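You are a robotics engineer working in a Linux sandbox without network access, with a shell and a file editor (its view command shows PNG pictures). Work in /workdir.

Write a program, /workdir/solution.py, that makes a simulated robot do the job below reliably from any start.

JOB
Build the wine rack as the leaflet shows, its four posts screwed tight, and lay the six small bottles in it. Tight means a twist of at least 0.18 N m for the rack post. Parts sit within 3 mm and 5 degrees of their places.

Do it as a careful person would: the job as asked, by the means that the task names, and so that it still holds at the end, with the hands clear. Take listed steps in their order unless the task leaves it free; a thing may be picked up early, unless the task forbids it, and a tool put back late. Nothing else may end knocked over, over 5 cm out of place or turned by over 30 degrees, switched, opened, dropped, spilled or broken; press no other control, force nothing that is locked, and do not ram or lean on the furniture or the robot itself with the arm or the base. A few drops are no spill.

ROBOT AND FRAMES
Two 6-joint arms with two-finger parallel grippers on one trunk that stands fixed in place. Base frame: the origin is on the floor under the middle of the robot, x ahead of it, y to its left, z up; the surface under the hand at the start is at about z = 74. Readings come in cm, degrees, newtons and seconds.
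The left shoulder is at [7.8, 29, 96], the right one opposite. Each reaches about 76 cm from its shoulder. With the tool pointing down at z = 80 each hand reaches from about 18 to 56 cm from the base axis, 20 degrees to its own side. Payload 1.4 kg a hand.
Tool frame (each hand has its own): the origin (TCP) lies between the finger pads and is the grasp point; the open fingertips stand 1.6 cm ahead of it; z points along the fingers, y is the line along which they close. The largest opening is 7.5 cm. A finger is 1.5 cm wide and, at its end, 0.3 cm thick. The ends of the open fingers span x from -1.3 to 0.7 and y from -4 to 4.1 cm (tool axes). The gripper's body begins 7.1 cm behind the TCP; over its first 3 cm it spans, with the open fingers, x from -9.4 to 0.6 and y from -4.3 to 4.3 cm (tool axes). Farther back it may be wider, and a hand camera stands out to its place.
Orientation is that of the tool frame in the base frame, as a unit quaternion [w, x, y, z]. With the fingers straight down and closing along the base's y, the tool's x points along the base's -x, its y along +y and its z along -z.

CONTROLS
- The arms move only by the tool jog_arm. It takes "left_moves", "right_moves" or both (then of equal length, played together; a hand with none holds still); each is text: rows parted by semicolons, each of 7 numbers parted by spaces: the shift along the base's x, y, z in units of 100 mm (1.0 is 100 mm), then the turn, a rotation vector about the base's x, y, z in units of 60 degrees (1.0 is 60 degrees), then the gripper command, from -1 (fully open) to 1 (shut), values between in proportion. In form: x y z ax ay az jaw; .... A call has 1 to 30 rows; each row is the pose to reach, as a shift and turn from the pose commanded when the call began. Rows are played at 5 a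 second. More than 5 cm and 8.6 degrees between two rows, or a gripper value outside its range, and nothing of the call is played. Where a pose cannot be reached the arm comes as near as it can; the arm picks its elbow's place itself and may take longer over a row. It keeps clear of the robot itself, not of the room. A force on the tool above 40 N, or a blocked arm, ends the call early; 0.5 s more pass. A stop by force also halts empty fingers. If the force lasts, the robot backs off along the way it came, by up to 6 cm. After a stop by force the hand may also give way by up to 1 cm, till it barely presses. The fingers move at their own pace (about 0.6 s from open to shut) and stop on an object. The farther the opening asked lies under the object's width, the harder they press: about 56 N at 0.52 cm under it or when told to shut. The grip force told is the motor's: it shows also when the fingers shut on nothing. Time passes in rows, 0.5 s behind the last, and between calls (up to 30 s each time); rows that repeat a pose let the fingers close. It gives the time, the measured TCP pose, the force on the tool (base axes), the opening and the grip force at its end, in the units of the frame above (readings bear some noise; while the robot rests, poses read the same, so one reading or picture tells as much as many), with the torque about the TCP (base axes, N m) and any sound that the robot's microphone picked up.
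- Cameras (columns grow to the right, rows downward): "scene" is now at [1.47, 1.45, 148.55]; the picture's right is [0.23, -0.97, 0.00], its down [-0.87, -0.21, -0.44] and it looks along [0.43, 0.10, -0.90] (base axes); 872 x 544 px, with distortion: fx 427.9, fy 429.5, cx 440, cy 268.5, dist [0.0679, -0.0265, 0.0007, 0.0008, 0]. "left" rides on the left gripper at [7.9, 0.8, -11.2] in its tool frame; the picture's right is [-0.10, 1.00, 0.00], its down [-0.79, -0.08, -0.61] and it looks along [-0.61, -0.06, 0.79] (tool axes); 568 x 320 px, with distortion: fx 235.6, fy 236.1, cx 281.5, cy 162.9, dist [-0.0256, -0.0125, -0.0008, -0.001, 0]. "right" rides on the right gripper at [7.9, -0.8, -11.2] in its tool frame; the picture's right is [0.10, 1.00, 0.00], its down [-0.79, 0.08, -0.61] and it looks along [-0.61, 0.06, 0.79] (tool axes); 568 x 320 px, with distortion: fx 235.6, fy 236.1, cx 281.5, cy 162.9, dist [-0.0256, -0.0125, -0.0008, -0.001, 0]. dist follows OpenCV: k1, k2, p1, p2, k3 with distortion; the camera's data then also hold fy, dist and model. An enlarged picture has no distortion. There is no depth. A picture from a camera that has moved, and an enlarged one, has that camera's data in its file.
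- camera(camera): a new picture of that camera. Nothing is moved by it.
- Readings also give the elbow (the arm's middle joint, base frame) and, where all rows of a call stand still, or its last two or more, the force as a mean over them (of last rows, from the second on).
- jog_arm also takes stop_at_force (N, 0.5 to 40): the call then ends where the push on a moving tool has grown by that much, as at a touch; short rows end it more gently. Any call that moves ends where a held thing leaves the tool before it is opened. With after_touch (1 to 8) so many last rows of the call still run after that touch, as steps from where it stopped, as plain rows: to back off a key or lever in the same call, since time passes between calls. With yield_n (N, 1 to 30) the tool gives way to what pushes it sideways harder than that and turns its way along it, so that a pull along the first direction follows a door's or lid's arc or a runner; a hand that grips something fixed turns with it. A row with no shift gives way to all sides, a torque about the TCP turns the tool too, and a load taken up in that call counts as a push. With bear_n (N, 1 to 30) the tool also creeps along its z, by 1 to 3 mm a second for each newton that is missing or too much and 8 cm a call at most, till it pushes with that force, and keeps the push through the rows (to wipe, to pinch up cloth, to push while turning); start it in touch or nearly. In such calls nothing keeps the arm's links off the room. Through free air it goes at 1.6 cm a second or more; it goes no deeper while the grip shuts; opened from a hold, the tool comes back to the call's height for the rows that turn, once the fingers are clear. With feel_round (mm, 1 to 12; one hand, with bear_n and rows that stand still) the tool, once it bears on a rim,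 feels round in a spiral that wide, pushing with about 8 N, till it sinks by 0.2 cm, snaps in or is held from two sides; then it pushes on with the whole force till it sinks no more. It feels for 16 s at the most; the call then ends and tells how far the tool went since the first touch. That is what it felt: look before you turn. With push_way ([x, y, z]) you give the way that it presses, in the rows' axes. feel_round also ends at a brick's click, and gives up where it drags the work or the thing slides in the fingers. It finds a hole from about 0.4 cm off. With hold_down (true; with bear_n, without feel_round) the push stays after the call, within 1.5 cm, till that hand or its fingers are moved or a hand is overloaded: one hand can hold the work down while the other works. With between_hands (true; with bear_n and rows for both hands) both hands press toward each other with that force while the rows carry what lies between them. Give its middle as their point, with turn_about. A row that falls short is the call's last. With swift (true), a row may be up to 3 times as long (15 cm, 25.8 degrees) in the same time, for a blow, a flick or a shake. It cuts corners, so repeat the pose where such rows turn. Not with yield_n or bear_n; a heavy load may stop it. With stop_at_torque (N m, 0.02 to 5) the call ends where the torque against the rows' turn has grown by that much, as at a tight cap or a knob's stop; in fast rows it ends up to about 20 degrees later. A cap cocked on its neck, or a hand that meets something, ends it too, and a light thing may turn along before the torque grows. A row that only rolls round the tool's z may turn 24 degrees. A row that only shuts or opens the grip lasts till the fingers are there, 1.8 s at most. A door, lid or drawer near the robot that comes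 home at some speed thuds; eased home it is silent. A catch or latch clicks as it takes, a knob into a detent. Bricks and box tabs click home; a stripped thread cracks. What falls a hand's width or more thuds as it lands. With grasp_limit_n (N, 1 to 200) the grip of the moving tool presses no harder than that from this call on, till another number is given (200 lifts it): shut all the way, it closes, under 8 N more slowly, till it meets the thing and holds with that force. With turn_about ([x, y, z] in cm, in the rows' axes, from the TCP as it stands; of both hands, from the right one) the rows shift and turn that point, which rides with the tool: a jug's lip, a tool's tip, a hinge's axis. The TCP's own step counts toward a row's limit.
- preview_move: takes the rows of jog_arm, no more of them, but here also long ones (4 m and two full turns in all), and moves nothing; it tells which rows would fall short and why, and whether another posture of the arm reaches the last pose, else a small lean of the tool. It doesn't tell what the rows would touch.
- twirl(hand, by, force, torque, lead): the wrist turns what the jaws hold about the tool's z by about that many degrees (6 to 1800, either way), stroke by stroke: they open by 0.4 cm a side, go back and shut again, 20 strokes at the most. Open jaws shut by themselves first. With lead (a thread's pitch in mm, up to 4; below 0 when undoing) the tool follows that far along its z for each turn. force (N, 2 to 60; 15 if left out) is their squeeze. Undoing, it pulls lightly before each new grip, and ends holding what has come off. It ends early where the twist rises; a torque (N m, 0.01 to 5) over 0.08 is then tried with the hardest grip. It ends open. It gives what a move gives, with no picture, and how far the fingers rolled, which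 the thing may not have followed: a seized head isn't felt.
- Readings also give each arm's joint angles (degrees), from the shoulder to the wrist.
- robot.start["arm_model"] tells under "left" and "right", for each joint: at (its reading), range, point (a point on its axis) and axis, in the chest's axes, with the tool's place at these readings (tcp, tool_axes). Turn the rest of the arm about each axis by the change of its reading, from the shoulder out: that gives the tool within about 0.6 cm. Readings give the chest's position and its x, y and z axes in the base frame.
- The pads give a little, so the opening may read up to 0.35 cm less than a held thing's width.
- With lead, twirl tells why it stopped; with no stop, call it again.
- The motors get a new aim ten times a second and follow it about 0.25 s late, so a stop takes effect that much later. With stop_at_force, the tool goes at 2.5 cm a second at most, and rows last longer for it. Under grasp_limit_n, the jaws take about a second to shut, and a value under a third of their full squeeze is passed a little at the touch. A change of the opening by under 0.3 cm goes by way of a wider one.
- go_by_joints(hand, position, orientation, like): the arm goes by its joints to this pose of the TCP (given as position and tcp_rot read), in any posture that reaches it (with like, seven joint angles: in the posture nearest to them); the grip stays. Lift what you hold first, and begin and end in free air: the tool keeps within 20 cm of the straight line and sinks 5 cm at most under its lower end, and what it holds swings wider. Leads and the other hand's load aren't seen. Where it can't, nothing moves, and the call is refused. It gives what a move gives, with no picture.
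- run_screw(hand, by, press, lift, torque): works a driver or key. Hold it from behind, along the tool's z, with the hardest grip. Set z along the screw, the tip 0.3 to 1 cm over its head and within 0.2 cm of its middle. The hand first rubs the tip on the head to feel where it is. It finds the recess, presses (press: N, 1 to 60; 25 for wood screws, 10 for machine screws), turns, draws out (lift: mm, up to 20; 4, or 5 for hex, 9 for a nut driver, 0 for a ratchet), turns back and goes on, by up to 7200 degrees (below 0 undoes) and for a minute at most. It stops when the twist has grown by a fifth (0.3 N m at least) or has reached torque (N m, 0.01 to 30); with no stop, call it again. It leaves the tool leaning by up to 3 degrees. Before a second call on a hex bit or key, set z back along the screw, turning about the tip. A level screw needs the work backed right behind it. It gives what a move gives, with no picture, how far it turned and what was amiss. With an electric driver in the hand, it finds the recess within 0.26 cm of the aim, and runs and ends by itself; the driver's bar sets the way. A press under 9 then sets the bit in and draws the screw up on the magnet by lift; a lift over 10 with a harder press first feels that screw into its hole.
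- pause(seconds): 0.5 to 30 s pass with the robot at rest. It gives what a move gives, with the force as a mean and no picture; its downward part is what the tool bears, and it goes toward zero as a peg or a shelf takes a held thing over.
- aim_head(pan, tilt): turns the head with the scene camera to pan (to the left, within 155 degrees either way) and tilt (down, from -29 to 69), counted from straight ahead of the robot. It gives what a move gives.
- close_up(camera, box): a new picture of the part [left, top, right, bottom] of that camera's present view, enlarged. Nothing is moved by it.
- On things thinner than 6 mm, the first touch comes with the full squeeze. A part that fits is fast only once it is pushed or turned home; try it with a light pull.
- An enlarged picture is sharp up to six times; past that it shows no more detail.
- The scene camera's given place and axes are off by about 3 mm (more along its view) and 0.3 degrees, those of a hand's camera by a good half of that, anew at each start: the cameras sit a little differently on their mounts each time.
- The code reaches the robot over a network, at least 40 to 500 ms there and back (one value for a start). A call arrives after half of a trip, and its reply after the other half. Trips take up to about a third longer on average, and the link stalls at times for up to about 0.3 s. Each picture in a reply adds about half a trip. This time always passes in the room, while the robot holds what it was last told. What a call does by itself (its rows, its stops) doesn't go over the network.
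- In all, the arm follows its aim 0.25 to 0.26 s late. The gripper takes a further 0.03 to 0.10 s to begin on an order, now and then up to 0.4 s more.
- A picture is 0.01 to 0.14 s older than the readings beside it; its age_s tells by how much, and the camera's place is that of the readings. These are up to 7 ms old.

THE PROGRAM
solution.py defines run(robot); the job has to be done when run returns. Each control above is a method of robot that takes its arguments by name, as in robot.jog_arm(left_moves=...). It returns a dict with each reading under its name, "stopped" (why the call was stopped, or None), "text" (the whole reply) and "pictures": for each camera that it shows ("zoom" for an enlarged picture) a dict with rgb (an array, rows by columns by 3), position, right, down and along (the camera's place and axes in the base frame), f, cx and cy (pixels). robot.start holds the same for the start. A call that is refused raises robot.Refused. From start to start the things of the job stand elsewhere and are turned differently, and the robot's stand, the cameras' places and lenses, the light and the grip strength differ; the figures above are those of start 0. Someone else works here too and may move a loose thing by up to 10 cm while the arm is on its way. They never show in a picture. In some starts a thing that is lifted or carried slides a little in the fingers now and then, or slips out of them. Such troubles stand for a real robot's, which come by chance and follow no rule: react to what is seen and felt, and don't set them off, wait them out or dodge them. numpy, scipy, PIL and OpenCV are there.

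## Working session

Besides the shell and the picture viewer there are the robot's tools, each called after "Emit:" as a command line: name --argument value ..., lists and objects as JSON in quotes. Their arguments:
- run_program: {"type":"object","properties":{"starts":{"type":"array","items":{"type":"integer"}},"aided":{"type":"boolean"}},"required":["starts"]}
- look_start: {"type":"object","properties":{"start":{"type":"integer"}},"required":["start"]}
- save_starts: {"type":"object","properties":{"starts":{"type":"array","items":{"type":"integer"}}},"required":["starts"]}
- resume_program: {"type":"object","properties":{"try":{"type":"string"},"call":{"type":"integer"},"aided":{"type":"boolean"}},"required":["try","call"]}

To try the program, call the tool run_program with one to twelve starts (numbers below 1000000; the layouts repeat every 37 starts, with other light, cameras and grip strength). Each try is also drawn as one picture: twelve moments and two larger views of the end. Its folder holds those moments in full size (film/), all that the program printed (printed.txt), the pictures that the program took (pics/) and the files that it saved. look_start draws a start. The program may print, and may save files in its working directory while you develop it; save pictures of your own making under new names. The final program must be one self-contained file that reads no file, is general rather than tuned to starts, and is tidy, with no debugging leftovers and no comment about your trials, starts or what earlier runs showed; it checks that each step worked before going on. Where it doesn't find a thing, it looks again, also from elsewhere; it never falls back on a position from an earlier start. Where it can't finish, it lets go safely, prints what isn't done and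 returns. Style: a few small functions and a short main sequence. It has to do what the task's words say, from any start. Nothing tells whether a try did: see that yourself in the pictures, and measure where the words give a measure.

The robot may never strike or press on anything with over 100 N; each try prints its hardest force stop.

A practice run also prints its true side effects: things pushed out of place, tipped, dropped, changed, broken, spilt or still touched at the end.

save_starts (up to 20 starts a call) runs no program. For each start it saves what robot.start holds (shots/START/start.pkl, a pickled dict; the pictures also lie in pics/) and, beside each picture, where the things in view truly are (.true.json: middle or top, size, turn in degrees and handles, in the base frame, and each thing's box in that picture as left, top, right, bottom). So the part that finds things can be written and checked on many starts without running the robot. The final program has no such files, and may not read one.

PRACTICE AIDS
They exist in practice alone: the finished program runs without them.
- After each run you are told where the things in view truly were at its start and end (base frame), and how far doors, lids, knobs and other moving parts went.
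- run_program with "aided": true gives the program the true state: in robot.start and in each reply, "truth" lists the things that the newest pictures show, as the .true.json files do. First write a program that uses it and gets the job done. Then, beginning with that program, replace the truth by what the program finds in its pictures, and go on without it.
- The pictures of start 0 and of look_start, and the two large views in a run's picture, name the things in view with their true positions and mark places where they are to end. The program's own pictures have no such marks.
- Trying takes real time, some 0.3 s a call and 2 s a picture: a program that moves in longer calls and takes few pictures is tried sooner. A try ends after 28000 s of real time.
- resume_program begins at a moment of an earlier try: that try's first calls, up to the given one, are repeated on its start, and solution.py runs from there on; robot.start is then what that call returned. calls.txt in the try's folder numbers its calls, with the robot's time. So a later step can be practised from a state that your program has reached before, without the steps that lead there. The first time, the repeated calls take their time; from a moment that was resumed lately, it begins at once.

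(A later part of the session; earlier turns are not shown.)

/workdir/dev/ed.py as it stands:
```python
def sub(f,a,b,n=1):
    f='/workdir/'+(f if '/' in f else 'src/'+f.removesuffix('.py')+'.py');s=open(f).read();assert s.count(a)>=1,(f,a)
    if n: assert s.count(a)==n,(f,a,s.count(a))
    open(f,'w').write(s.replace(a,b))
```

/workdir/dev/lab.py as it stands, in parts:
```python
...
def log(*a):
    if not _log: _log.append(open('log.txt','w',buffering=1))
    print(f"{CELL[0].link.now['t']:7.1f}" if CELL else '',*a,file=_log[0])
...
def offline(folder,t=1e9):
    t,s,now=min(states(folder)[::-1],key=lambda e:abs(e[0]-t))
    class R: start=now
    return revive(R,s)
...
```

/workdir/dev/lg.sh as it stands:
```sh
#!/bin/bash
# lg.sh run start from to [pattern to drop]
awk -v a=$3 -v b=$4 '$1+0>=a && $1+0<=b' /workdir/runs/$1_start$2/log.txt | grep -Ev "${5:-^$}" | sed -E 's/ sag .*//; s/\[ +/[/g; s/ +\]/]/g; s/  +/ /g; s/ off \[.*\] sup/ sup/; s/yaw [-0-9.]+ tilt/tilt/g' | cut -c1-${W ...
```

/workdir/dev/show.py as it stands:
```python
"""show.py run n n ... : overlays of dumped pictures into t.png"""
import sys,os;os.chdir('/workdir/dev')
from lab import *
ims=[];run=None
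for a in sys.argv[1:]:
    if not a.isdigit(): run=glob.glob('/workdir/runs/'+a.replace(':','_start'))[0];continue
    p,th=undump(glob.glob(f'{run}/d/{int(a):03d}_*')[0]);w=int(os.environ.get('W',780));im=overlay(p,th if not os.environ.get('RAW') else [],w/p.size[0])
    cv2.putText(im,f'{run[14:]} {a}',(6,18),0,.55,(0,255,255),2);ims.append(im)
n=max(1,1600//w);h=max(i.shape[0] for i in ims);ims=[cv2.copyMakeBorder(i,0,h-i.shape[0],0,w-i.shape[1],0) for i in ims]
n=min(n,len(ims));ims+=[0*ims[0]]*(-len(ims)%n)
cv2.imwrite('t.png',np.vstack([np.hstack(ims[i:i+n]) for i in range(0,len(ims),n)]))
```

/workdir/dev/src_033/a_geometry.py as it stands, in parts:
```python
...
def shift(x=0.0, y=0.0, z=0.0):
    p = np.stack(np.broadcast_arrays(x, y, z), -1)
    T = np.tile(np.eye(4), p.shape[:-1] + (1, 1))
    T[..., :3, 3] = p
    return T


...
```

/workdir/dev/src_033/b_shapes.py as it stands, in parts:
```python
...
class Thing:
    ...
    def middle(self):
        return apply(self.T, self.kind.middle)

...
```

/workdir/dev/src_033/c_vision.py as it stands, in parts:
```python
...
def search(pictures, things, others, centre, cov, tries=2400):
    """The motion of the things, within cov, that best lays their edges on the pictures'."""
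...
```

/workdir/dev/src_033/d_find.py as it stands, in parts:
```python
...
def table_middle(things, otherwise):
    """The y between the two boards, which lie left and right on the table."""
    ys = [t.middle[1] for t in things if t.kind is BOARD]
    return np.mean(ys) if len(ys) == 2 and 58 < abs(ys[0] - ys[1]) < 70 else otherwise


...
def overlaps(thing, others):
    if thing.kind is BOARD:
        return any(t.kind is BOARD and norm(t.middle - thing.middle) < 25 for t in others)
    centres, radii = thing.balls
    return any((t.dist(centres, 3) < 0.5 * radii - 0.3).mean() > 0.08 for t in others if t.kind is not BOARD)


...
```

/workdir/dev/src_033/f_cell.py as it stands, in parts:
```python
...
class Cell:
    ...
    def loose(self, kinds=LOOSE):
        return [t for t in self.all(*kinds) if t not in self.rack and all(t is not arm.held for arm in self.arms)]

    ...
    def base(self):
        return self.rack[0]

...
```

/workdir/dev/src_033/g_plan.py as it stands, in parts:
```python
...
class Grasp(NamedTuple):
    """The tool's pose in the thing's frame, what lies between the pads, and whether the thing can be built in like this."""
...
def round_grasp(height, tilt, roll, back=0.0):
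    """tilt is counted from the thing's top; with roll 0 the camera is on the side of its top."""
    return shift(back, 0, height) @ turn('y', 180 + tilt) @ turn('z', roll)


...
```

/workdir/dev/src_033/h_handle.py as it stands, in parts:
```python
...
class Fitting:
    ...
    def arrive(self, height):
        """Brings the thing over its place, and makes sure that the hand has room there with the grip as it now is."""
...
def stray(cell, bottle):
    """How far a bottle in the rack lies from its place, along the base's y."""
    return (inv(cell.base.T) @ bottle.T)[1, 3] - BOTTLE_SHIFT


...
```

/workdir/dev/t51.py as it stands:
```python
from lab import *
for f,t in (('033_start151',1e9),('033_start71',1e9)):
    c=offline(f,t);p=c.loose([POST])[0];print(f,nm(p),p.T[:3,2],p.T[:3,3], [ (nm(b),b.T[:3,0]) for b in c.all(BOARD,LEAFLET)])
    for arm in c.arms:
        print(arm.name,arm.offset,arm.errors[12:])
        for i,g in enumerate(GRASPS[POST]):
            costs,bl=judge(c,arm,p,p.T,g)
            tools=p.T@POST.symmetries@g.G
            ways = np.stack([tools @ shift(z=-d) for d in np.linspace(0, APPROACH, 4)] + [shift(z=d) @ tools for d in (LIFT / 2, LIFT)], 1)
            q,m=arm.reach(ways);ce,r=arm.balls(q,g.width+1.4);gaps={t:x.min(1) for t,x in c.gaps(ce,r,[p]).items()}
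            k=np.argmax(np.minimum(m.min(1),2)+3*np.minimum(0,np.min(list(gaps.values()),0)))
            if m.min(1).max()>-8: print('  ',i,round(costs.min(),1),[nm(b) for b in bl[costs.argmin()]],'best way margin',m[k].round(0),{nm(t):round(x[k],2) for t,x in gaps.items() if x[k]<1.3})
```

View /workdir/runs/033_start159/film.png

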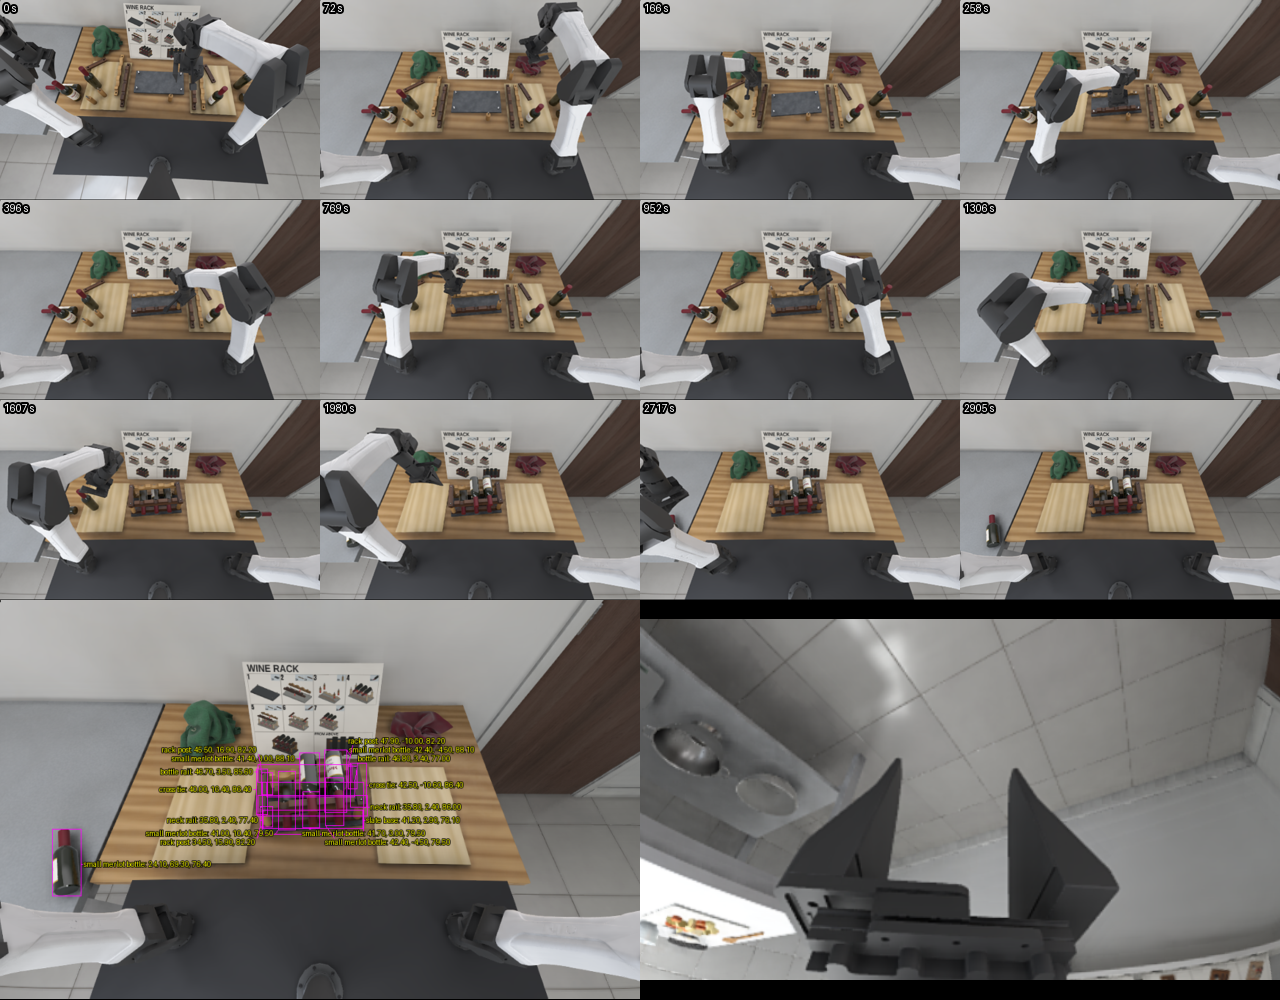

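```bash
cd /workdir/dev; for s in 148 149 162 156; do echo == $s; t=$(grep -m1 TROUBLE ../runs/033_start$s/log.txt | awk '{print int($1)}'); W=230 ./lg.sh 033 $s $((t-22)) $((t+45)) "resync|views| find" | cut -c1-230 | head -24; done
```

```text
== 148
 1495.4 move r 6 [55.65 -41.03 94.92] err [0.13 -0.28 0.06 0.69 0.72 1.12] dq [-0.6 1.39 -2.53 2.1 -1.27 -1.27]
 1496.8 move r 1 [55.68 -40.88 94.78] err [0.15 -0.12 -0.08 0.65 0.7 0.26] dq [-0.3 1.29 -2.03 1.6 -0.67 -0.27]
 1496.8 look r 584 ok moved [0.25 0.19 -0.36 -0.22 0.46 -0.43] sup 0.80 173
 1496.8 track 585 bottle(67,-42,76.4) 1 [0.07 -0. -0.1 -0.41 0.09 -0.01] 0.67 85
 1500.0 move r 1 [55.75 -40.58 82.84] err [0.15 0.13 0.08 -0.16 0.14 0.12] dq [0.26 0.21 -0.61 0.49 0.23 0.04]
 1500.0 look r 586 ok moved [0.2 -0.09 -0.03 0.2 -0.11 -0.29] sup 0.79 154
 1500.0 track 587 bottle(67,-42,76.2) 1 [0.09 0.03 -0.23 0.6 -0.35 -0.74] 0.78 80
 1502.7 move r 4 [57.61 -41.01 80.29] err [0.38 -0.08 0.49 0.29 -0.63 0.42] dq [-0.19 -0.09 -0.89 0.47 -0.68 -0.31]
 1502.7 look r 588 ok moved [-0.01 0.07 -0. -0.28 0.2 0.02] sup 0.87 134
 1502.7 track 589 bottle(67,-42,76.1) 1 [0.16 -0.03 -0.1 -0.69 0.06 0.] 0.88 76
 1504.3 move r 2 [58.18 -40.88 78.94] err [0.27 0.11 0.15 -0.18 -0.17 0.27] dq [0.24 0.17 -0.61 0.25 0.11 -0.1]
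 1505.7 move r 3 [59.45 -41.27 76.48] err [0.15 -0.06 0.11 -0.16 -0.07 0.17] dq [0. 0.12 -0.48 0.27 0.04 -0.21]
 1507.1 shut 4.94
 1509.8 move r 8 [58.7 -41.08 82.17] err [-0.85 0.21 -1.38 0.57 2.23 -0.09] dq [0. 0.98 0.83 0.49 0. 0.1]
 1511.5 >> 993 jog_arm ['stopped in row 3 (right hand): the arm was blocked; the commanded pose is now the measured one']
 1511.5 TROUBLE call 993 the right arm was stopped: stopped in row 3 (right hand): the arm was blocked; the commanded pose is now the measured one
 1521.5 move r 6 [40.36 -36.56 83.32] err [0.29 -0.03 0.56 -1.21 1.28 -0.28] dq [0.71 0.51 -2.28 1.92 1.04 1.67]
 1521.5 look r 590 ok moved [0.29 -0.54 -0.15 0.3 -0.23 0.15] sup 0.67 406
 1521.5 track 591 bottle(41,-29,82.7) 1 [0.11 0.04 0. 0.55 -0.7 0.95] 0.96 47
 1524.3 move r 4 [40.19 -36.61 80.38] err [0.19 -0.04 0.64 -0.83 0.92 -1.58] dq [0.26 -0.3 -1.22 1.16 0.29 2.32]
 1525.5 move r 2 [39.96 -36.71 78.81] err [-0.04 -0.15 0.27 -0.4 0.37 -0.84] dq [-0.14 -0.33 -0.18 0.35 0.19 0.92]
 1526.9 move r 3 [40.07 -36.5 77.5] err [0.07 0.07 0.12 -0.06 0.05 -0.03] dq [0.16 -0.08 -0.19 0.2 -0.01 0.22]
 1531.5 move r 8 [42.28 -40.35 84.2] err [0.77 -0.23 0.8 -0.71 -1.15 0.07] dq [0.21 -0.25 -2.01 0.84 0.15 0.24]
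 1531.5 look r 592 ok moved [0.05 0.31 0.09 0.3 -0. -0.04] sup 0.75 896
== 149
 804.0 move l 22 [39.34 16.52 82.45] err [-0.1 0.04 0.05 0.01 0.17 0.11] dq [-0.03 -0.11 0.05 0.25 -0.06 0.08]
 805.4 shut 2.42
 806.6 trial J6 90.9 85.9 z 82.61 w 2.42 [-0.09, 0.28, 0.07] [6.7, -2.0, 0.2] 15] Y 108.0 tilt 0
 808.5 >> 421 jog_arm ['stopped in row 5 (left hand): the torque grew by the amount asked; the commanded pose is now the measured one']
 808.5 stroke row 5 (left hand): the torque grew by t J6 85.9 55.6 z 82.58 w 2.42 [0.07, -0.06, -0.39] [-1.1, 1.2, -0.5] .05] Y 79.0 tilt 0
 812.1 move l 5 [39.9 16.12 82.65] err [0.46 -0.36 0.25 -0.16 -0.03 3.49] dq [0.17 0.99 -2.15 2.05 -0.16 3.78]
 813.3 move l 2 [39.93 16.31 82.57] err [0.5 -0.17 0.17 -0.07 -0.31 3.4] dq [-0.03 0.79 -1.65 1.45 0.04 3.48]
 814.5 move l 2 [39.84 16.41 82.48] err [0.41 -0.07 0.08 -0.24 -0.64 2.63] dq [-0.13 0.29 -0.65 0.35 0.04 2.58]
 815.8 move l 2 [39.6 16.38 82.43] err [0.16 -0.1 0.02 -0.08 -0.29 1.36] dq [0.07 0.19 -0.35 0.25 0.04 1.48]
 817.2 shut 2.42
 818.4 trial J6 91.5 89.3 z 82.45 w 2.42 [0.01, 0.51, 0.45] [6.5, -4.0, 0.6] .05] Y 79.0 tilt 0
 822.8 move l 7 [39.02 14.57 89.53] err [0.22 -0.15 0.31 -0.41 -0.79 2.22] dq [0.08 -0.24 -0.39 0.35 -0.01 2.37]
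 822.8 look l 205 ok moved [-0.05 -0.03 -0.09 0.06 0.1 0.02] sup 0.92 690
 822.8 track 206 base(34,3,76.1) 6 [-0.06 0.01 -0. -0. -0. -0.2] 0.91 268
 822.8 post seen [-0.02 -0.02 0. 0. 0.11 0.] (np.float64(0.8716216216216216), 148) [207, 208]
 822.8 FINISH post(39,16,82.2) true-model [0.38 -0.57 0.05] tilt 0 | base true-model [0.39 -0.55 -0.] tilt 0
 822.8 TROUBLE call 434 no post was found
 822.8 SURVEY call 434 True
 834.8 move l 8 [-11.1 55.89 105.37] err [-0.02 -0.11 0.28 0.12 0.41 1.14] dq [-0.01 -0.3 -0.3 0.28 0.53 1.03]
 834.8 track 209 base(34,3,76.1) 6 [0.16 -0.09 -0. 0. -0. 0.25] 0.93 883
 834.8 track 210 board(35,-29,74.4) 1 [-0.01 -0.01 0. 0. -0. -0.01] 0.68 118
 834.8 track 211 board(35,36,74.4) 1 [-0.01 0.06 0. 0. 0. -0.02] 0.80 106
 834.8 LOOKOUT right [38. 15. 87. 83. 90. 3.] [28. -13. 99.] 81.7 626.2 0.3s
 850.2 move r 1 [27.99 -12.38 98.75] err [-0.4 0.16 0.31 1.15 -0.01 0.33] dq [0.25 -1.11 0.54 -0.13 -0.89 -0.15]
== 162
 171.4 move r 1 [25.15 -24.5 96.89] err [-0.01 -0. 0.59 0.41 -0.9 -0.12] dq [-0.12 -0.98 -0.64 0.63 -0.15 0.01]
 171.4 look r 29 ok moved [-0.09 -0.23 0.21 -0.23 -0.24 0.17] sup 0.87 691
 171.4 track 30 base(34,-11,76.0) 1 [0.08 0.1 -0.07 0.16 0.04 0.05] 0.87 234
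 174.7 move r 1 [24.78 -24.57 83.78] err [-0.47 -0.13 -0.42 -0.48 1.11 0.03] dq [0.16 0.69 0.54 -0.06 0.16 0.12]
 174.7 look r 31 ok moved [0.23 -0.16 0.03 -0.05 -0.16 0.1] sup 0.81 452
 174.7 track 32 base(34,-11,76.1) 1 [-0. 0.03 0.04 0.14 -0.41 0.01] 0.92 177
 176.8 move r 3 [25.16 -23.67 81.15] err [-0.02 -0.06 0.04 -0.11 0.72 0.11] dq [-0.25 0.54 -0.66 0.93 -0.16 -0.37]
 176.8 look r 33 ok moved [-0.03 -0.06 0.02 0.02 -0.03 0.06] sup 0.80 415
 176.8 track 34 base(34,-11,76.1) 1 [-0.02 -0.05 0.05 -0.17 0.04 0.13] 0.93 177
 178.8 move r 2 [25.14 -23.36 80.19] err [-0.04 0.01 0. 0.12 -0.02 -0.23] dq [-0.02 -0.15 0.15 -0.11 -0.09 0.23]
 180.4 move r 3 [25.08 -22.63 77.49] err [-0.1 0.01 0. 0.16 0.08 -0.17] dq [-0.02 -0.18 0.21 -0.07 -0.17 0.17]
 183.8 shut 0.74
 189.2 move r 23 [35.05 -28.13 77.46] err [-4.59 0.47 0.06 1.51 10.08 -1.31] dq [0.11 -0.14 1.13 8.62 -2.12 1.32]
 192.6 >> 88 jog_arm ['stopped in row 12 (right hand): the held thing left the tool; the commanded pose is now the measured one']
 192.6 TROUBLE call 88 the right arm was stopped: stopped in row 12 (right hand): the held thing left the tool; the commanded pose is now the measured one
 192.6 haul [13.86 -5.74 0.] [16.73 -6.68 0.] [0.7, 0.1, -0.1]
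 197.4 move r 8 [40.96 -31.07 84.23] err [-0.83 0.09 -0.22 -0.07 2.08 -0.39] dq [0.15 0.31 0.19 1.42 0.1 0.57]
 197.4 track 35 base(39,-14,76.1) 1 [-0.81 0.61 -0. -0.01 -0. -22.39] 0.89 244
 197.4 DRAG call 92 [38.72 -14.33 76.14] 54.9 true-model [-0.12 0.03 -0.04] tilt 0
 203.4 move r 1 [48.48 -6.41 92.89] err [-0.86 0.83 0.57 3.34 -1.38 0.33] dq [0.52 -5.61 9.03 -6.22 -2.14 0.83]
 206.0 move r 1 [49.32 -7.3 92.42] err [-0.03 -0.06 0.1 -0.08 -0.27 0.14] dq [0.02 -0.51 0.73 -0.42 0.16 -0.17]
 206.0 look r 36 ok moved [0.12 0.3 -0.2 0.23 0.13 0.31] sup 0.95 766
 206.0 track 37 base(39,-14,76.1) 1 [0.04 -0. -0.03 0.28 -0. 0.1] 0.95 96
 209.0 move r 1 [49.03 -7.45 83.7] err [-0.34 -0.17 -0.63 -0.6 1.1 0.2] dq [0.02 0.72 0.05 0.48 -0.02 -0.18]
== 156
 1470.5 move r 4 [-12.47 -55.65 106.09] err [0.4 0.12 0.31 -0.39 -0.07 -0.11] dq [0.32 -0.79 0.2 0.31 -0.17 0.49]
 1470.5 track 441 base(37,-3,76.2) 10 [0.02 0.02 0. -0. 0. -0.09] 0.78 1016
 1470.5 track 442 bottle(38,-3,79.6) 1 [0.08 0.01 0. 0.01 0.01 -0.02] 0.70 96
 1470.5 track 443 bottle(38,5,79.6) 1 [-0. -0. -0.01 0.01 0.01 0.] 0.78 96
 1470.5 track 444 bottle(38,-10,79.6) 1 [-0.01 -0.01 -0. 0.01 0.01 -0.01] 0.75 96
 1470.5 MEASURED call 847 [0.18 0.18 0.14] true [0.15 0.1 0.11]
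 1470.5 PICK call 847 l bottle rail(35,24,76.2) g9 cost 2.7 -> [42.75 -2.56 84.22] FINAL [] true-model [0.27 -0.06 -0.] tilt 0
 1479.5 move l 1 [34.83 23.79 95.86] err [-0.15 0.03 0.56 0.22 -1.56 -0.18] dq [0.39 -1.78 0.6 -0.29 0.64 -0.13]
 1479.5 look l 445 ok moved [0.03 0.02 0.33 -0.4 0.11 -0.1] sup 0.90 861
 1479.5 track 446 bottle rail(35,24,76.2) 1 [0.03 -0.01 0.01 -0.03 0.07 -0.06] 0.94 126
 1482.8 move l 1 [35.06 23.83 83.05] err [0.04 0.08 -0.26 -0.21 0.25 0.13] dq [-0.35 0.59 0.06 -0.47 -0.34 -0.07]
 1482.8 look l 447 ok moved [0.1 -0.05 0.17 -0.04 -0.09 -0.29] sup 0.71 858
 1482.8 track 448 bottle rail(35,24,76.2) 1 [0. 0. 0. 0. 0. 0.] 0.19 117
 1482.8 TROUBLE call 852 the bottle rail is not where it was
 1482.8 SURVEY call 852 True
 1493.9 move l 10 [-12.16 55.7 105.11] err [-0.11 -0.16 -0.16 -0.03 0.26 -0.36] dq [-0.19 -0.39 0.84 -0.57 0.09 -0.6]
 1493.9 track 449 base(37,-3,76.2) 10 [0.02 -0. -0. -0. 0. 0.02] 0.85 1017
 1493.9 track 450 board(35,30,74.4) 1 [0.01 0.18 0. -0. 0. 0.06] 0.65 127
 1493.9 track 451 board(35,-34,74.4) 1 [-0.03 0.12 0. 0. -0. 0.37] 0.72 114
 1493.9 WEEDED ['bottle rail(35,24,76.2)']
 1493.9 track 453 base(37,-3,76.2) 10 [-0.02 -0. -0. -0. 0. -0.01] 0.79 1017
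 1493.9 track 454 bottle(38,-3,79.6) 1 [0. -0.01 -0.01 0.01 0.03 -0.01] 0.69 96
 1493.9 track 455 bottle(38,5,79.6) 1 [-0. 0. -0.01 0.01 0.02 -0.] 0.77 96
 1493.9 track 456 bottle(38,-10,79.6) 1 [0. -0. 0. -0.01 0.02 0.01] 0.75 96
```

```bash
cd /workdir/runs; for d in 02[2-9]_* 033_*; do f=$d/log.txt; [ -f $f ] || continue; awk -v d=$d '/ PICK | DRAG /{p=$0; tp=$1} / shut /{ts=$1} /   move /{m=$0} /TROUBLE.*(left the tool|sit in the fingers|has slid)/{split(p,a," "); sub(/ err.*/,"",m); printf "%s t=%d dt_shut=%.1f %s %s %s %s | %s | %s\n", d,$1,$1-ts,a[2],a[5],a[6],a[7], substr($0,index($0,"call")+9,60), m}' $f; done | sed -E 's/  +/ /g; s/arm was stopped: stopped//' | cut -c1-200; ls -d 02[2-9]_* 033_* | wc -l
```

```text
022_start39 t=180 dt_shut=5.0 DRAG [ 37.13 -10.37 | he right  in row 22 (right hand): th | 172.5 move r 3 [23.04 -6.15 77.5 ]
022_start39 t=270 dt_shut=1.9 DRAG [33.27 -8.1 76.1 | the left  in row 6 (left hand): the | 265.6 move l 1 [34.81 6.14 77.67]
022_start39 t=316 dt_shut=3.5 DRAG [33.31 -8.12 76.05] | the left  in row 14 (left hand): the | 309.7 move l 1 [34.51 6.37 77.43]
022_start46 t=387 dt_shut=4.5 PICK l neck rail(40,23,76.6) | the left  in row 1 (left hand): the | 385.1 move l 6 [36.55 23.57 82.08]
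022_start51 t=153 dt_shut=4.8 DRAG [ 34.18 -18.7 | he right  in row 21 (right hand): th | 146.1 move r 3 [ 47.65 -24.2 77.58]
022_start62 t=752 dt_shut=2.7 PICK l neck rail(40,23,76.6) | the left  in row 7 (left hand): the | 748.4 move l 3 [36.21 23.71 77.08]
022_start68 t=1355 dt_shut=4.4 PICK r cross tie(37,-30,75.4) | the right  in row 1 (right hand): th | 1353.6 move r 6 [ 34.86 -29.79 81.59]
024_start51 t=152 dt_shut=5.3 DRAG [ 34.18 -18.69 | he right  in row 23 (right hand): th | 143.9 move r 3 [ 47.62 -24.12 77.43]
024_start51 t=184 dt_shut=10.0 DRAG [ 33.88 -14.09 | he right  in row 18 (right hand): th | 179.8 move r 24 [ 31.93 -27.7 77.43]
025_start37 t=97 dt_shut=5.0 PICK l bottle rail(35,28,76.2) | he left  in row 8 (left hand): the h | 94.9 move l 6 [30.59 28.47 81.7 ]
025_start37 t=1621 dt_shut=5.3 PICK r bottle rail(46,3,79.8) | the bottle rail does not sit in the fingers as it should | 1621.3 move r 7 [46.43 -3.65 81.38]
025_start40 t=147 dt_shut=27.1 PICK r bottle rail(36,13,76.2) | he bottle rail does not sit in the fingers as it should | 141.7 move r 5 [ 43.3 -15.53 78.93]
025_start45 t=1285 dt_shut=41.2 PICK r bottle(32,-43,83.9) g4 | the bottle does not sit in the fingers as it should | 1285.4 move r 13 [44.23 -3.63 82.56]
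025_start52 t=2162 dt_shut=8.4 PICK r bottle(21,-35,84.0) g2 | the bottle does not sit in the fingers as it should | 2162.5 move r 8 [40.87 5.83 86.31]
025_start54 t=192 dt_shut=3.8 DRAG [33.24 -5.45 76.3 | he right  in row 16 (right hand): th | 186.5 move r 3 [ 31.45 -19.87 77.6 ]
027_start19 t=164 dt_shut=9.5 DRAG [36.29 1.82 76.06] | he left  in row 14 (left hand): the | 160.8 move l 24 [39.04 17.6 77.28]
027_start19 t=254 dt_shut=8.6 DRAG [36.49 3.05 76.15] | the left  in row 11 (left hand): the | 251.4 move l 11 [39.55 16.99 77.32]
027_start19 t=376 dt_shut=7.8 DRAG [36.86 3.1 76.14] | the left  in row 12 (left hand): the | 373.9 move l 10 [40.44 16.87 77.37]
027_start23 t=232 dt_shut=13.6 DRAG [35.16 -3.72 76.18] | the right  in row 20 (right hand): t | 228.0 move r 14 [ 37.86 -18.69 77.46]
027_start27 t=83 dt_shut=2.5 PICK r bottle rail(35,-34,76.2) | he right  in row 8 (right hand): the | 79.6 move r 3 [ 38.73 -33.58 77.19]
027_start35 t=1301 dt_shut=38.3 PICK r bottle(45,-64,83.3) g4 | the bottle does not sit in the fingers as it should | 1301.0 move r 4 [ 41.37 -12.48 78.51]
027_start88 t=150 dt_shut=5.5 DRAG [ 34.63 -18.46 | he right  in row 25 (right hand): th | 141.9 move r 1 [ 48.28 -23.73 77.6 ]
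029_start111 t=1589 dt_shut=3.2 PICK l bottle(24,1,76.3) g4 | the left  in row 9 (left hand): the | 1584.5 move l 3 [24.57 -1.09 76.07]
029_start111 t=1682 dt_shut=2.3 PICK l bottle(30,30,77.2) g4 | the left  in row 8 (left hand): the | 1678.2 move l 1 [29.83 28.25 76.99]
029_start125 t=257 dt_shut=5.4 DRAG [ 34. -18.66 | he right  in row 24 (right hand): th | 248.7 move r 3 [ 47.5 -24.05 77.57]
033_start159 t=128 dt_shut=2.2 PICK l bottle rail(47,29,76.2) | he bottle rail does not sit in the fingers as it should | 128.5 move l 6 [43.21 28.73 81.55]
033_start159 t=129 dt_shut=3.5 PICK l bottle rail(47,29,76.2) | he left  in row 1 (left hand): the h | 128.5 move l 6 [43.21 28.73 81.55]
033_start159 t=1799 dt_shut=6.5 PICK l bottle(35,60,76.5) g7 | the left  in row 13 (left hand): th | 1796.0 move l 8 [35.54 57.71 82.91]
033_start162 t=192 dt_shut=8.8 DRAG [ 33.92 -11.07 | he right  in row 12 (right hand): th | 189.2 move r 23 [ 35.05 -28.13 77.46]
68
```

```bash
cd /workdir/dev; cat ../src/b_shapes.py | sed -n 95,215p; grep -n "def painted" -A22 ../src/c_vision.py; W=520 python show.py 033:159 710 711 729 730 779 780
```

```text
        self.out = np.sign(self.lines[0]) * np.isclose(np.abs(self.lines[0]), self.half)

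    def dist(self, P):
        d = np.abs(P - self.mid) - self.half
        return norm(np.maximum(d, 0), axis=-1) + np.minimum(d.max(-1), 0) - self.radius

    def edges(self, eye):
        P, D = self.lines[0] + self.mid, self.lines[1]
        n = unit(np.cross(D, eye - P))
        n *= np.sign((n * self.out).sum(1))[:, None]
        seen = (n * self.out >= 0).all(1)
        return (P + self.radius * n)[seen], D[seen]


class Kind:
    """What all things of one sort share.

    balls: rows of x, y, z and radius that fill it. paint: for each colour, points that show it.
    rests: the poses in which it may be found on a level surface. count: how many there are."""

    def __init__(self, name, size, shapes, balls=(), paint=None, rests=(np.eye(4),), count=1):
        self.name, self.size, self.shapes, self.balls = name, np.array(size, float), shapes, np.array(balls, float)
        self.paint, self.rests, self.count = paint, rests, count
        self.round = isinstance(shapes[0], Lathe)
        self.middle = UP * size[2] / 2
        self.ends = grid(0, 0, (0, 0.8 * size[2])) if self.round else grid((1.5 - size[0] / 2, size[0] / 2 - 1.5), 0, 0)
        self.symmetries = turn('z', np.arange(0, 360, 15 if self.round else 180))


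def grid(*axes):
    return np.array(list(itertools.product(*map(np.atleast_1d, axes))), float)


def toppled(axis, width, height):
    return shift(z=width / 2) @ turn(axis, -90) @ shift(z=-height / 2)


def rail_kind(name, colour, height, notch):
    radius = np.hypot(notch, 4 - height)
    a = np.linspace(-1, 1, 9) * np.arcsin(notch / radius)
    arc = np.c_[radius * np.sin(a), 4 - radius * np.cos(a)]
    top = [*arc[4:], *(arc + [7.5, 0]), (11.5, height), (11.5, TAB), (15, TAB)]
    balls = np.r_[grid(np.linspace(-14.2, 14.2, 21), 0, 0.9, 1.1), grid(np.linspace(-10.6, 10.6, 15), 0, height - 1, 1.2)]
    return Kind(name, (30, 2, height), [Bar(top, 2, 13.5)], balls, {colour: grid(np.linspace(-12, 12, 9), 0, 1)},
                (np.eye(4), toppled('x', 2, height)), 2)


SLAB, TAB, POST_BODY, STUD_TOP, BOTTLE_AXIS, BOTTLE_SHIFT = 1.5, 1.6, 7.0, 4.2, 4.0, 9.55
STUDS = grid((-13.5, 13.5), (-5.5, 5.5), 0)
STUD_SHAPE = [(0.38, SLAB), (0.38, 2.7), (0.4, 2.7), (0.4, 3.9), (0.28, STUD_TOP)], [(0.28, STUD_TOP)], 0.3
STUD = Kind('stud', (0.8, 0.8, STUD_TOP), [Lathe(*STUD_SHAPE)], grid(0, 0, 3, 0.4))
BASE = Kind('base', (31, 15.6, STUD_TOP), [Slab((31, 15.6, SLAB), 0.2), *(Lathe(*STUD_SHAPE, at) for at in STUDS)],
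            grid(np.linspace(-14.5, 14.5, 17), np.linspace(-6.8, 6.8, 9), 0.75, 1), {'slate': grid((-12, -4, 4, 12), (-5, 0, 5), SLAB)})
BOTTLE_RAIL, NECK_RAIL = rail_kind('bottle rail', 'oak', 2.8, 2.31), rail_kind('neck rail', 'walnut', 3.7, 1.32)
TIE = Kind('cross tie', (14, 2.4, 1.2), [Bar([(7, 1.2)], 2.4, 5.5)], grid(np.linspace(-6.4, 6.4, 11), (-0.6, 0.6), 0.6, 0.7),
           {'walnut': grid((-4, -2, 0, 2, 4), 0, 0.7), 'wood': grid((-6, 0, 6), (-2.3, 2.3), 0.6)}, (np.eye(4), toppled('x', 2.4, 1.2)), 2)
POST = Kind('post', (2.6, 2.6, 10.1), [Lathe([(1.285, 0), (1.285, POST_BODY), (0.39, POST_BODY), (0.39, 9.6), (0.2, 10.1)],
                                             [(1.285, 0), (1.285, POST_BODY), (0.2, 10.1)], 0.4)],
            np.r_[grid(0, 0, np.linspace(1.1, 6, 5), 1.35), grid(0, 0, (7.8, 8.7, 9.6), 0.5)],
            {'steel': grid(0, 0, (9, 9.3, 9.6)), 'oak': grid(0, 0, (1, 2.5, 4, 5.5))}, (np.eye(4), toppled('y', 2.6, 10.1)), 4)
BOTTLE = Kind('bottle', (5, 5, 18.5), [Lathe([(2.5, 0), (2.5, 10.6), (2.3, 11.5), (1.7, 12.3), (1.22, 13), (1.22, 18.5)],
                                             [(2.5, 0.15), (1.22, 13), (1.22, 18.5)], 0.6)],
              [*grid(0, 0, np.linspace(2.4, 10, 6), 2.55), *grid(0, 0, np.linspace(13, 17.5, 4), 1.3),
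               *np.c_[ring(UP * 0.9, 1.6, 8)[0], np.full(8, 0.9)]],
              {'glass': grid(0, 0, (1, 3, 5, 7, 9, 10.5)), 'red': grid(0, 0, (15, 16, 17, 18))}, (np.eye(4), toppled('y', 5, 18.5)), 6)
BOARD = Kind('board', (34, 26, 0.8), [Slab((34, 26, 0.8), 0.15)], paint={'birch': grid((-12, -4, 4, 12), (-10, -3, 3, 10), 0.8)}, count=2)
LEAFLET = Kind('leaflet', (29.7, 42, 0.4), [Slab((29.7, 42, 0.4), 0.05)], grid(np.linspace(-12.5, 12.5, 8), np.linspace(-18, 18, 11), 0, 2.8),
               {'paper': grid((-13.4, -9.4, -4.4), (-19, -12, 0, 19), 0.4), 'oak': grid(-16.1, (-19, -8, 8, 19), 0.4)},
               [turn('y', -a) @ shift(14.85) for a in (62, 69)])
LOOSE = (BOTTLE, NECK_RAIL, BOTTLE_RAIL, TIE, POST)


class Thing:
    def __init__(self, kind, T):
        self.kind, self.T = kind, T

    @property
    def middle(self):
        return apply(self.T, self.kind.middle)

    @property
    def balls(self):
        return apply(self.T, self.kind.balls[:, :3]), self.kind.balls[:, 3]

    def dist(self, P, horizon=8.0):
        """Signed distance of points from the thing, at most horizon."""
        P = apply(inv(self.T), P)
        box = np.abs(P - self.kind.middle) - self.kind.size / 2
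        near = np.maximum(np.maximum(box[..., 0], box[..., 1]), box[..., 2]) < horizon
        d = np.full(near.shape, horizon)
        if near.any():
            d[near] = np.minimum(np.min([shape.dist(P[near]) for shape in self.kind.shapes], 0), horizon)
        return d

    def hides(self, P, eye, depth):
        """Which points it hides: their way to the eye passes through it, at least so deep."""
        P, eye = (apply(inv(self.T), points) for points in (P, eye))
        ways, far = unit(eye - P) + 1e-9, norm(eye - P, axis=1)
        walls = (self.kind.middle + np.multiply.outer([[-0.5], [0.5]], self.kind.size) - P) / ways
        enter, leave = walls.min(0).max(1).clip(0.25), np.minimum(walls.max(0).min(1), far)
        hidden = enter < leave
        if hidden.any():
            steps = enter[hidden, None] * (leave / enter)[hidden, None] ** np.linspace(0, 1, 20)
            rays = P[hidden, None] + ways[hidden, None] * steps[..., None]
            hidden[hidden] = np.min([shape.dist(rays) for shape in self.kind.shapes], (0, 2)) < -depth
        return hidden

    def edges(self, eye, others=()):
        """Points and directions of the edges that show from eye, in the thing's own frame."""
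        P, D = joined([shape.edges(apply(inv(self.T), eye)) for shape in self.kind.shapes])
        W = apply(self.T, P)
        seen = ~self.hides(W, eye, 0.045)
        for other in others:
            if other is not self:
                seen[seen] = ~other.hides(W[seen], eye, 0.02)
        return P[seen], D[seen]
128:    def painted(self, colour, u):
129-        """For each row of pixels, the share that has this colour; a hidden pixel counts half."""
130-        if colour not in self.masks:
131-            self.masks[colour] = np.any([cv2.inRange(self.tones, *bounds) for bounds in COLOURS[colour]], 0)
132-        cells = self.cells(u)
133-        return np.where(self.hidden.take(cells), 0.5, self.masks[colour].take(cells)).mean(-1)
134-
135-
136-def mosaic(tiles, low=(11, -88), high=(92, 88), scale=10):
137-    """Pictures from one place, joined into one that looks straight down and covers this part of the table."""
138-    def lens(p):
139-        return np.array([[p.f, 0, p.centre[0]], [0, p.f, p.centre[1]], [0, 0, 1]]) @ p.T[:3, :3].T
140-
141-    eye, size = tiles[0].eye, (np.subtract(high, low) * scale)[::-1].tolist()
142-    view = Picture(np.zeros((9, 9, 3), np.uint8), shift(*eye) @ turn('z', -90) @ turn('x', 180), scale * (eye[2] - TABLE), (high - eye[:2])[::-1] * scale)
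143-    total, weights = np.zeros((*size[::-1], 3), np.float32), np.zeros(size[::-1], np.float32)
144-    for tile in tiles:
145-        H = lens(view) @ inv(lens(tile))
146-        weight = cv2.warpPerspective(cv2.distanceTransform(np.pad(np.ones(tile.size[::-1] - 4, np.uint8), 2), cv2.DIST_L2, 3), H, size)
147-        total += cv2.warpPerspective(tile.rgb, H, size, flags=cv2.INTER_CUBIC) * weight[..., None]
148-        weights += weight
149-    view = Picture(np.uint8(total / np.maximum(weights, 1e-3)[..., None]), view.T, view.f, view.centre)
150-    view.hidden[weights < 3] = 1
```

View /workdir/dev/t.png

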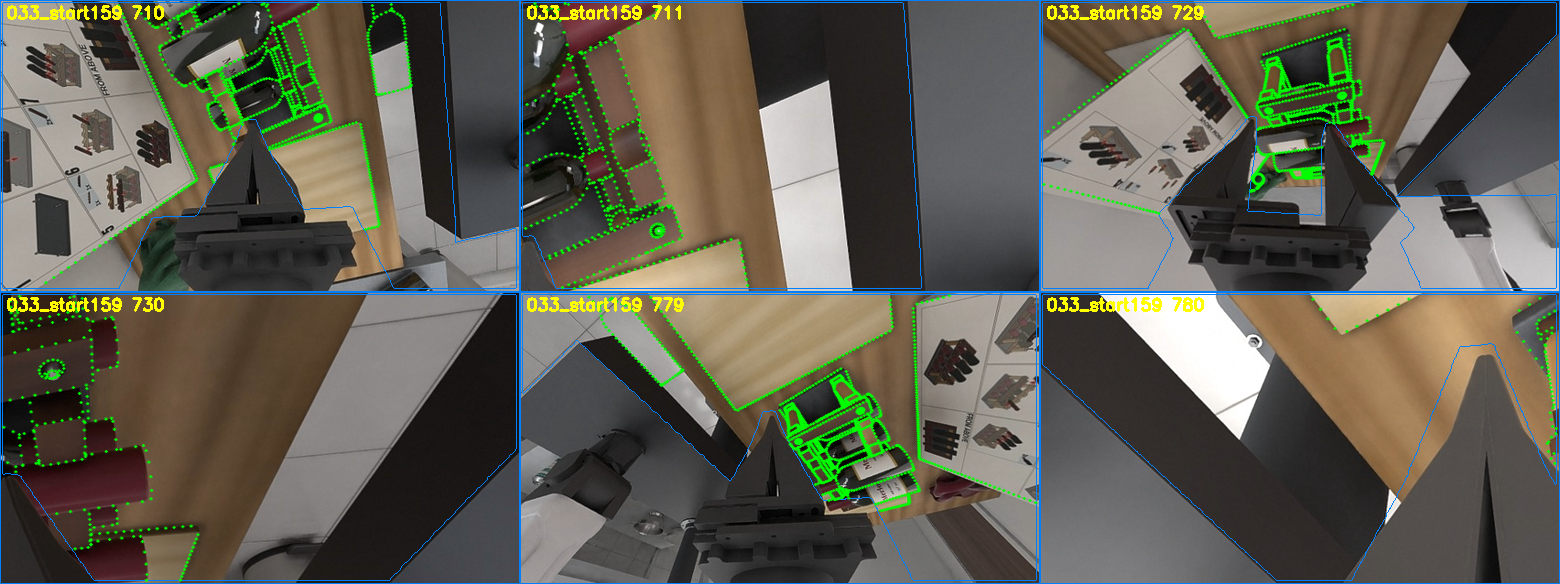

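```bash
cd /workdir/dev; cat > t52.py <<'EOF'
from lab import *
import re
num=lambda s:np.array([float(v) for v in s.split()])
rows=[]
for f in glob.glob('/workdir/runs/033_*/log.txt'):
    L=open(f).read().split('\n');c=offline(f.split('/')[3]);ax=c.base.T[:3,1];last=None
    for l in L:
        if ' PICK ' in l: g=re.search(r' g(\d+) ',l).group(1)
        m=re.search(r'miss \[(.*?)\] true-model \[(.*?)\].*base true-model \[(.*?)\]',l)
        if not m: continue
        miss=num(m.group(1));d=(num(m.group(2))-num(m.group(3)))@ax
        if 'watch' in l: last=(miss[[1,4]].mean(),miss[[1,4]].mean()+d)
        elif 'FINISH bottle(' in l: rows.append((int(g),*last,2*miss[[1,4]].mean(),miss[[1,4]].mean()+d))
R=np.array(rows);print('g, seen held, true held, seen after, true after');print(len(R),R.mean(0),R.std(0))
for g in np.unique(R[:,0]): print(int(g),(R[:,0]==g).sum(),R[R[:,0]==g].mean(0)[1:],R[R[:,0]==g].std(0)[1:])
print('move on release',(R[:,4]-R[:,2]).mean(),(R[:,4]-R[:,2]).std(),'vision held',(R[:,2]-R[:,1]).mean(),(R[:,2]-R[:,1]).std())
EOF
python t52.py
```

```text
g, seen held, true held, seen after, true after
59 [3.05 0.01 0.14 0.04 0.15] [1.35 0.08 0.11 0.11 0.12]
0 6 [ 0.03  0.08 -0.16  0.08] [0.08 0.09 0.06 0.14]
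2 16 [0.04 0.14 0.06 0.15] [0.07 0.11 0.09 0.12]
4 37 [-0.    0.15  0.07  0.17] [0.08 0.11 0.1  0.1 ]
move on release 0.015427656265829811 0.04414696640082982 vision held 0.12440401823037112 0.08754387157515378
```

```bash
cd /workdir/dev; cat > e7.py <<'EOF'
from ed import sub
sub('g_plan','RELAY, BLOCKED, UNCHECKED, HARD = 3.0, 10.0, 1.0, 5.0','RELAY, BLOCKED, UNCHECKED, HARD, GRAZE = 3.0, 10.0, 1.0, 5.0, 6.0')
sub('g_plan','''def judge(cell''','''def nearness(gap, cost, give=0.0):
    """Cost of passing something by this gap. As a last resort, the gap may be short by give."""
    return np.where(gap > 0, cost * np.exp(-gap.clip(0) / 0.6), np.where(gap > -give, GRAZE - 8 * gap, np.inf))


def judge(cell''')
sub('g_plan','''        if other is None or other is thing or other.kind in (BOARD, BASE):
            costs += np.where(gap > -0.05, 0.3 * np.exp(-gap.clip(0) / 0.5), np.inf)
        elif other in cell.loose():
            blocked[other] = gap < 0.2
            costs += np.where(blocked[other], BLOCKED, 3 * np.exp(-gap.clip(0) / 0.6))
        else:
            gap = gap - (1 if other.kind is LEAFLET else 0 if other in cell.rack else 0.3)
            costs += np.where(gap > 0.1, 3 * np.exp(-gap.clip(0) / 0.6), np.inf)
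''','''        if other is None or other is thing or other.kind in (BOARD, BASE):
            costs += nearness(gap + 0.05, 0.3, 0.45 * (other is not thing))
        elif other in cell.loose():
            blocked[other] = gap < 0.2
            costs += np.where(blocked[other], BLOCKED, nearness(gap, 3))
        elif other.kind is LEAFLET:
            costs += nearness(gap - 1.1, 2.5, 1.1)
        else:
            costs += nearness(gap - (0.1 if other in cell.rack else 0.4), 2.5)
''')
sub('g_plan','''    + [Grasp(round_grasp(6.0, tilt, 180, 0.7), 2.5, 2) for tilt in (65, 80)]
''','''    + [Grasp(round_grasp(6.0, tilt, 180, 0.7), 2.5, 2) for tilt in (65, 80)]
    + [Grasp(round_grasp(height, tilt, 180, back), 2.5, 4) for height, back in ((4.5, 1.15), (2.5, 0.7)) for tilt in (65, 100)]
''')
sub('h_handle','''        """Lays a bottle into the notches."""
        self.arrive(0)
''','''        """Lays a bottle into the notches. The hand's camera looks along it, and so sees it a little too near."""
        self.aside = shift(z=SEEN_TOO_NEAR)
        self.arrive(0)
''')
sub('h_handle','''            if (np.abs(self.miss) < [0.45, 0.13 + 0.02 * attempt, 0.5 + 0.1 * attempt]).all():
                return
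            self.aside = self.aside @ shift(z=0.7 * self.miss[:, 1].mean().clip(-0.5, 0.5))
''','''            miss = self.miss + [0, SEEN_TOO_NEAR, 0]
            if (np.abs(miss) < [0.45, 0.13 + 0.02 * attempt, 0.5 + 0.1 * attempt]).all():
                return
            self.aside = self.aside @ shift(z=0.7 * miss[:, 1].mean().clip(-0.5, 0.5))
''')
sub('h_handle','''class Fitting:''','''SEEN_TOO_NEAR, BACKLASH = 0.11, 0.1


class Fitting:''')
sub('h_handle','''    start, axis, by, beyond = arm.T, cell.base.T[:3, 1], -stray(cell, bottle), 0
''','''    start, axis, beyond = arm.T, cell.base.T[:3, 1] * -np.sign(stray(cell, bottle)), 0
    by = abs(stray(cell, bottle)) + BACKLASH
''')
sub('h_handle','''    bottle.T = shift(*axis * (by - lack)) @ bottle.T
''','''    bottle.T = shift(*axis * (by - lack - BACKLASH)) @ bottle.T
''')
sub('d_find','''def gone(picture''','''def on_the_table(thing, known):
    """Whether the thing is where the table is; a bottle may have rolled on to what stands beside it."""
    centres, radii = thing.balls if thing.kind in LOOSE else (thing.middle[None], 0)
    in_trunk = (centres[:, 0] - radii < TRUNK_FRONT - 1) & (np.abs(centres[:, 1]) < TRUNK_HALF)
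    rolls = thing.kind.round and thing.T[2, 2] < 0.5
    return not in_trunk.any() and (rolls or abs(thing.middle[1] - table_middle(known, thing.middle[1])) < TABLE_HALF)


def gone(picture''')
sub('d_find','''        if overlaps(thing, known) or abs(thing.middle[1] - table_middle(known, thing.middle[1])) > TABLE_HALF:
''','''        if overlaps(thing, known) or not on_the_table(thing, known):
''')
EOF
cat ed.py; python e7.py; python t51.py | sed 's/np.float64//g' | cut -c1-200 | grep -v " inf "; cat t49.py
```

```text
def sub(f,a,b,n=1):
    f='/workdir/'+(f if '/' in f else 'src/'+f.removesuffix('.py')+'.py');s=open(f).read();assert s.count(a)>=1,(f,a)
    if n: assert s.count(a)==n,(f,a,s.count(a))
    open(f,'w').write(s.replace(a,b))
033_start151 post(52,35,75.3) [-0.83  0.56 -0.  ] [56.12 31.69 75.33] [('leaflet(65,-20,87.5)', array([0.5 , 0.  , 0.87])), ('board(35,-44,74.4)', array([-1.  ,  0.01,  0.  ])), ('board(36,19,74.4)', 
left [-0.03 -0.41 -0.25  5.09 -0.56 -2.4 ] [ 2.24 -0.04 -0.63]
   5 16.9 [] best way margin [60. 58. 56. 55. 60. 60.] {'table': (-0.33), 'board(36,19,74.4)': (-0.31)}
   8 7.6 [] best way margin [50. 49. 49. 48. 50. 50.] {'table': (-0.15), 'board(36,19,74.4)': (0.15)}
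   10 7.9 [] best way margin [63. 64. 64. 63. 61. 59.] {'table': (0.29), 'board(36,19,74.4)': (-0.19)}
   12 8.2 [] best way margin [26. 23. 20. 16. 24. 21.] {'table': (-0.21), 'board(36,19,74.4)': (0.22)}
right [ 0.48 -0.5  -0.16  3.62  2.31 -0.36] [ 1.41  0.38 -0.71]
033_start71 post(67,-19,78.2) [ 0.77 -0.01  0.63] [ 63.19 -18.77  75.03] [('leaflet(76,1,88.3)', array([ 0.37, -0.01,  0.93])), ('board(46,-30,74.4)', array([ 1.,  0., -0.])), ('board(45,35,74.4)', ar
left [-0.07  0.12  0.04  0.34  0.13  1.63] [ 0.11  0.3  -0.02]
right [-0.76 -0.17  0.13  1.87 -1.22 -1.59] [ 0.67  0.23 -0.21]
   15 9.3 [] best way margin [32. 38. 43. 47. 31. 30.] {'leaflet(76,1,88.3)': (0.21)}
   21 6.8 [] best way margin [14. 19. 23. 26. 14. 12.] {'leaflet(76,1,88.3)': (0.14)}
   23 1.7 [] best way margin [22. 27. 30. 32. 22. 21.] {'table': (0.84), 'leaflet(76,1,88.3)': (0.75)}
"""first find on stored overviews against what the run ended up with"""
from lab import *
import lab;lab.log=lambda *a:0;lab.dump=lambda *a:0
for f in sys.argv[1:]:
    view,old=undump(glob.glob(f'/workdir/runs/{f}/d/001_find.pkl')[0]);truth=next((s[2]['truth'] for s in states(f) if len(s[2].get('truth',[]))>=15),None)
    new=find(view,[],ALL_KINDS);d=lambda t,L:min([norm(t.middle-o.middle) for o in L if o.kind is t.kind]+[99])
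    a,b=[nm(t) for t in new if d(t,old)>1.5],[nm(t) for t in old if d(t,new)>1.5]
    if a or b: print(f,'+',a,'-',b,flush=True)
```

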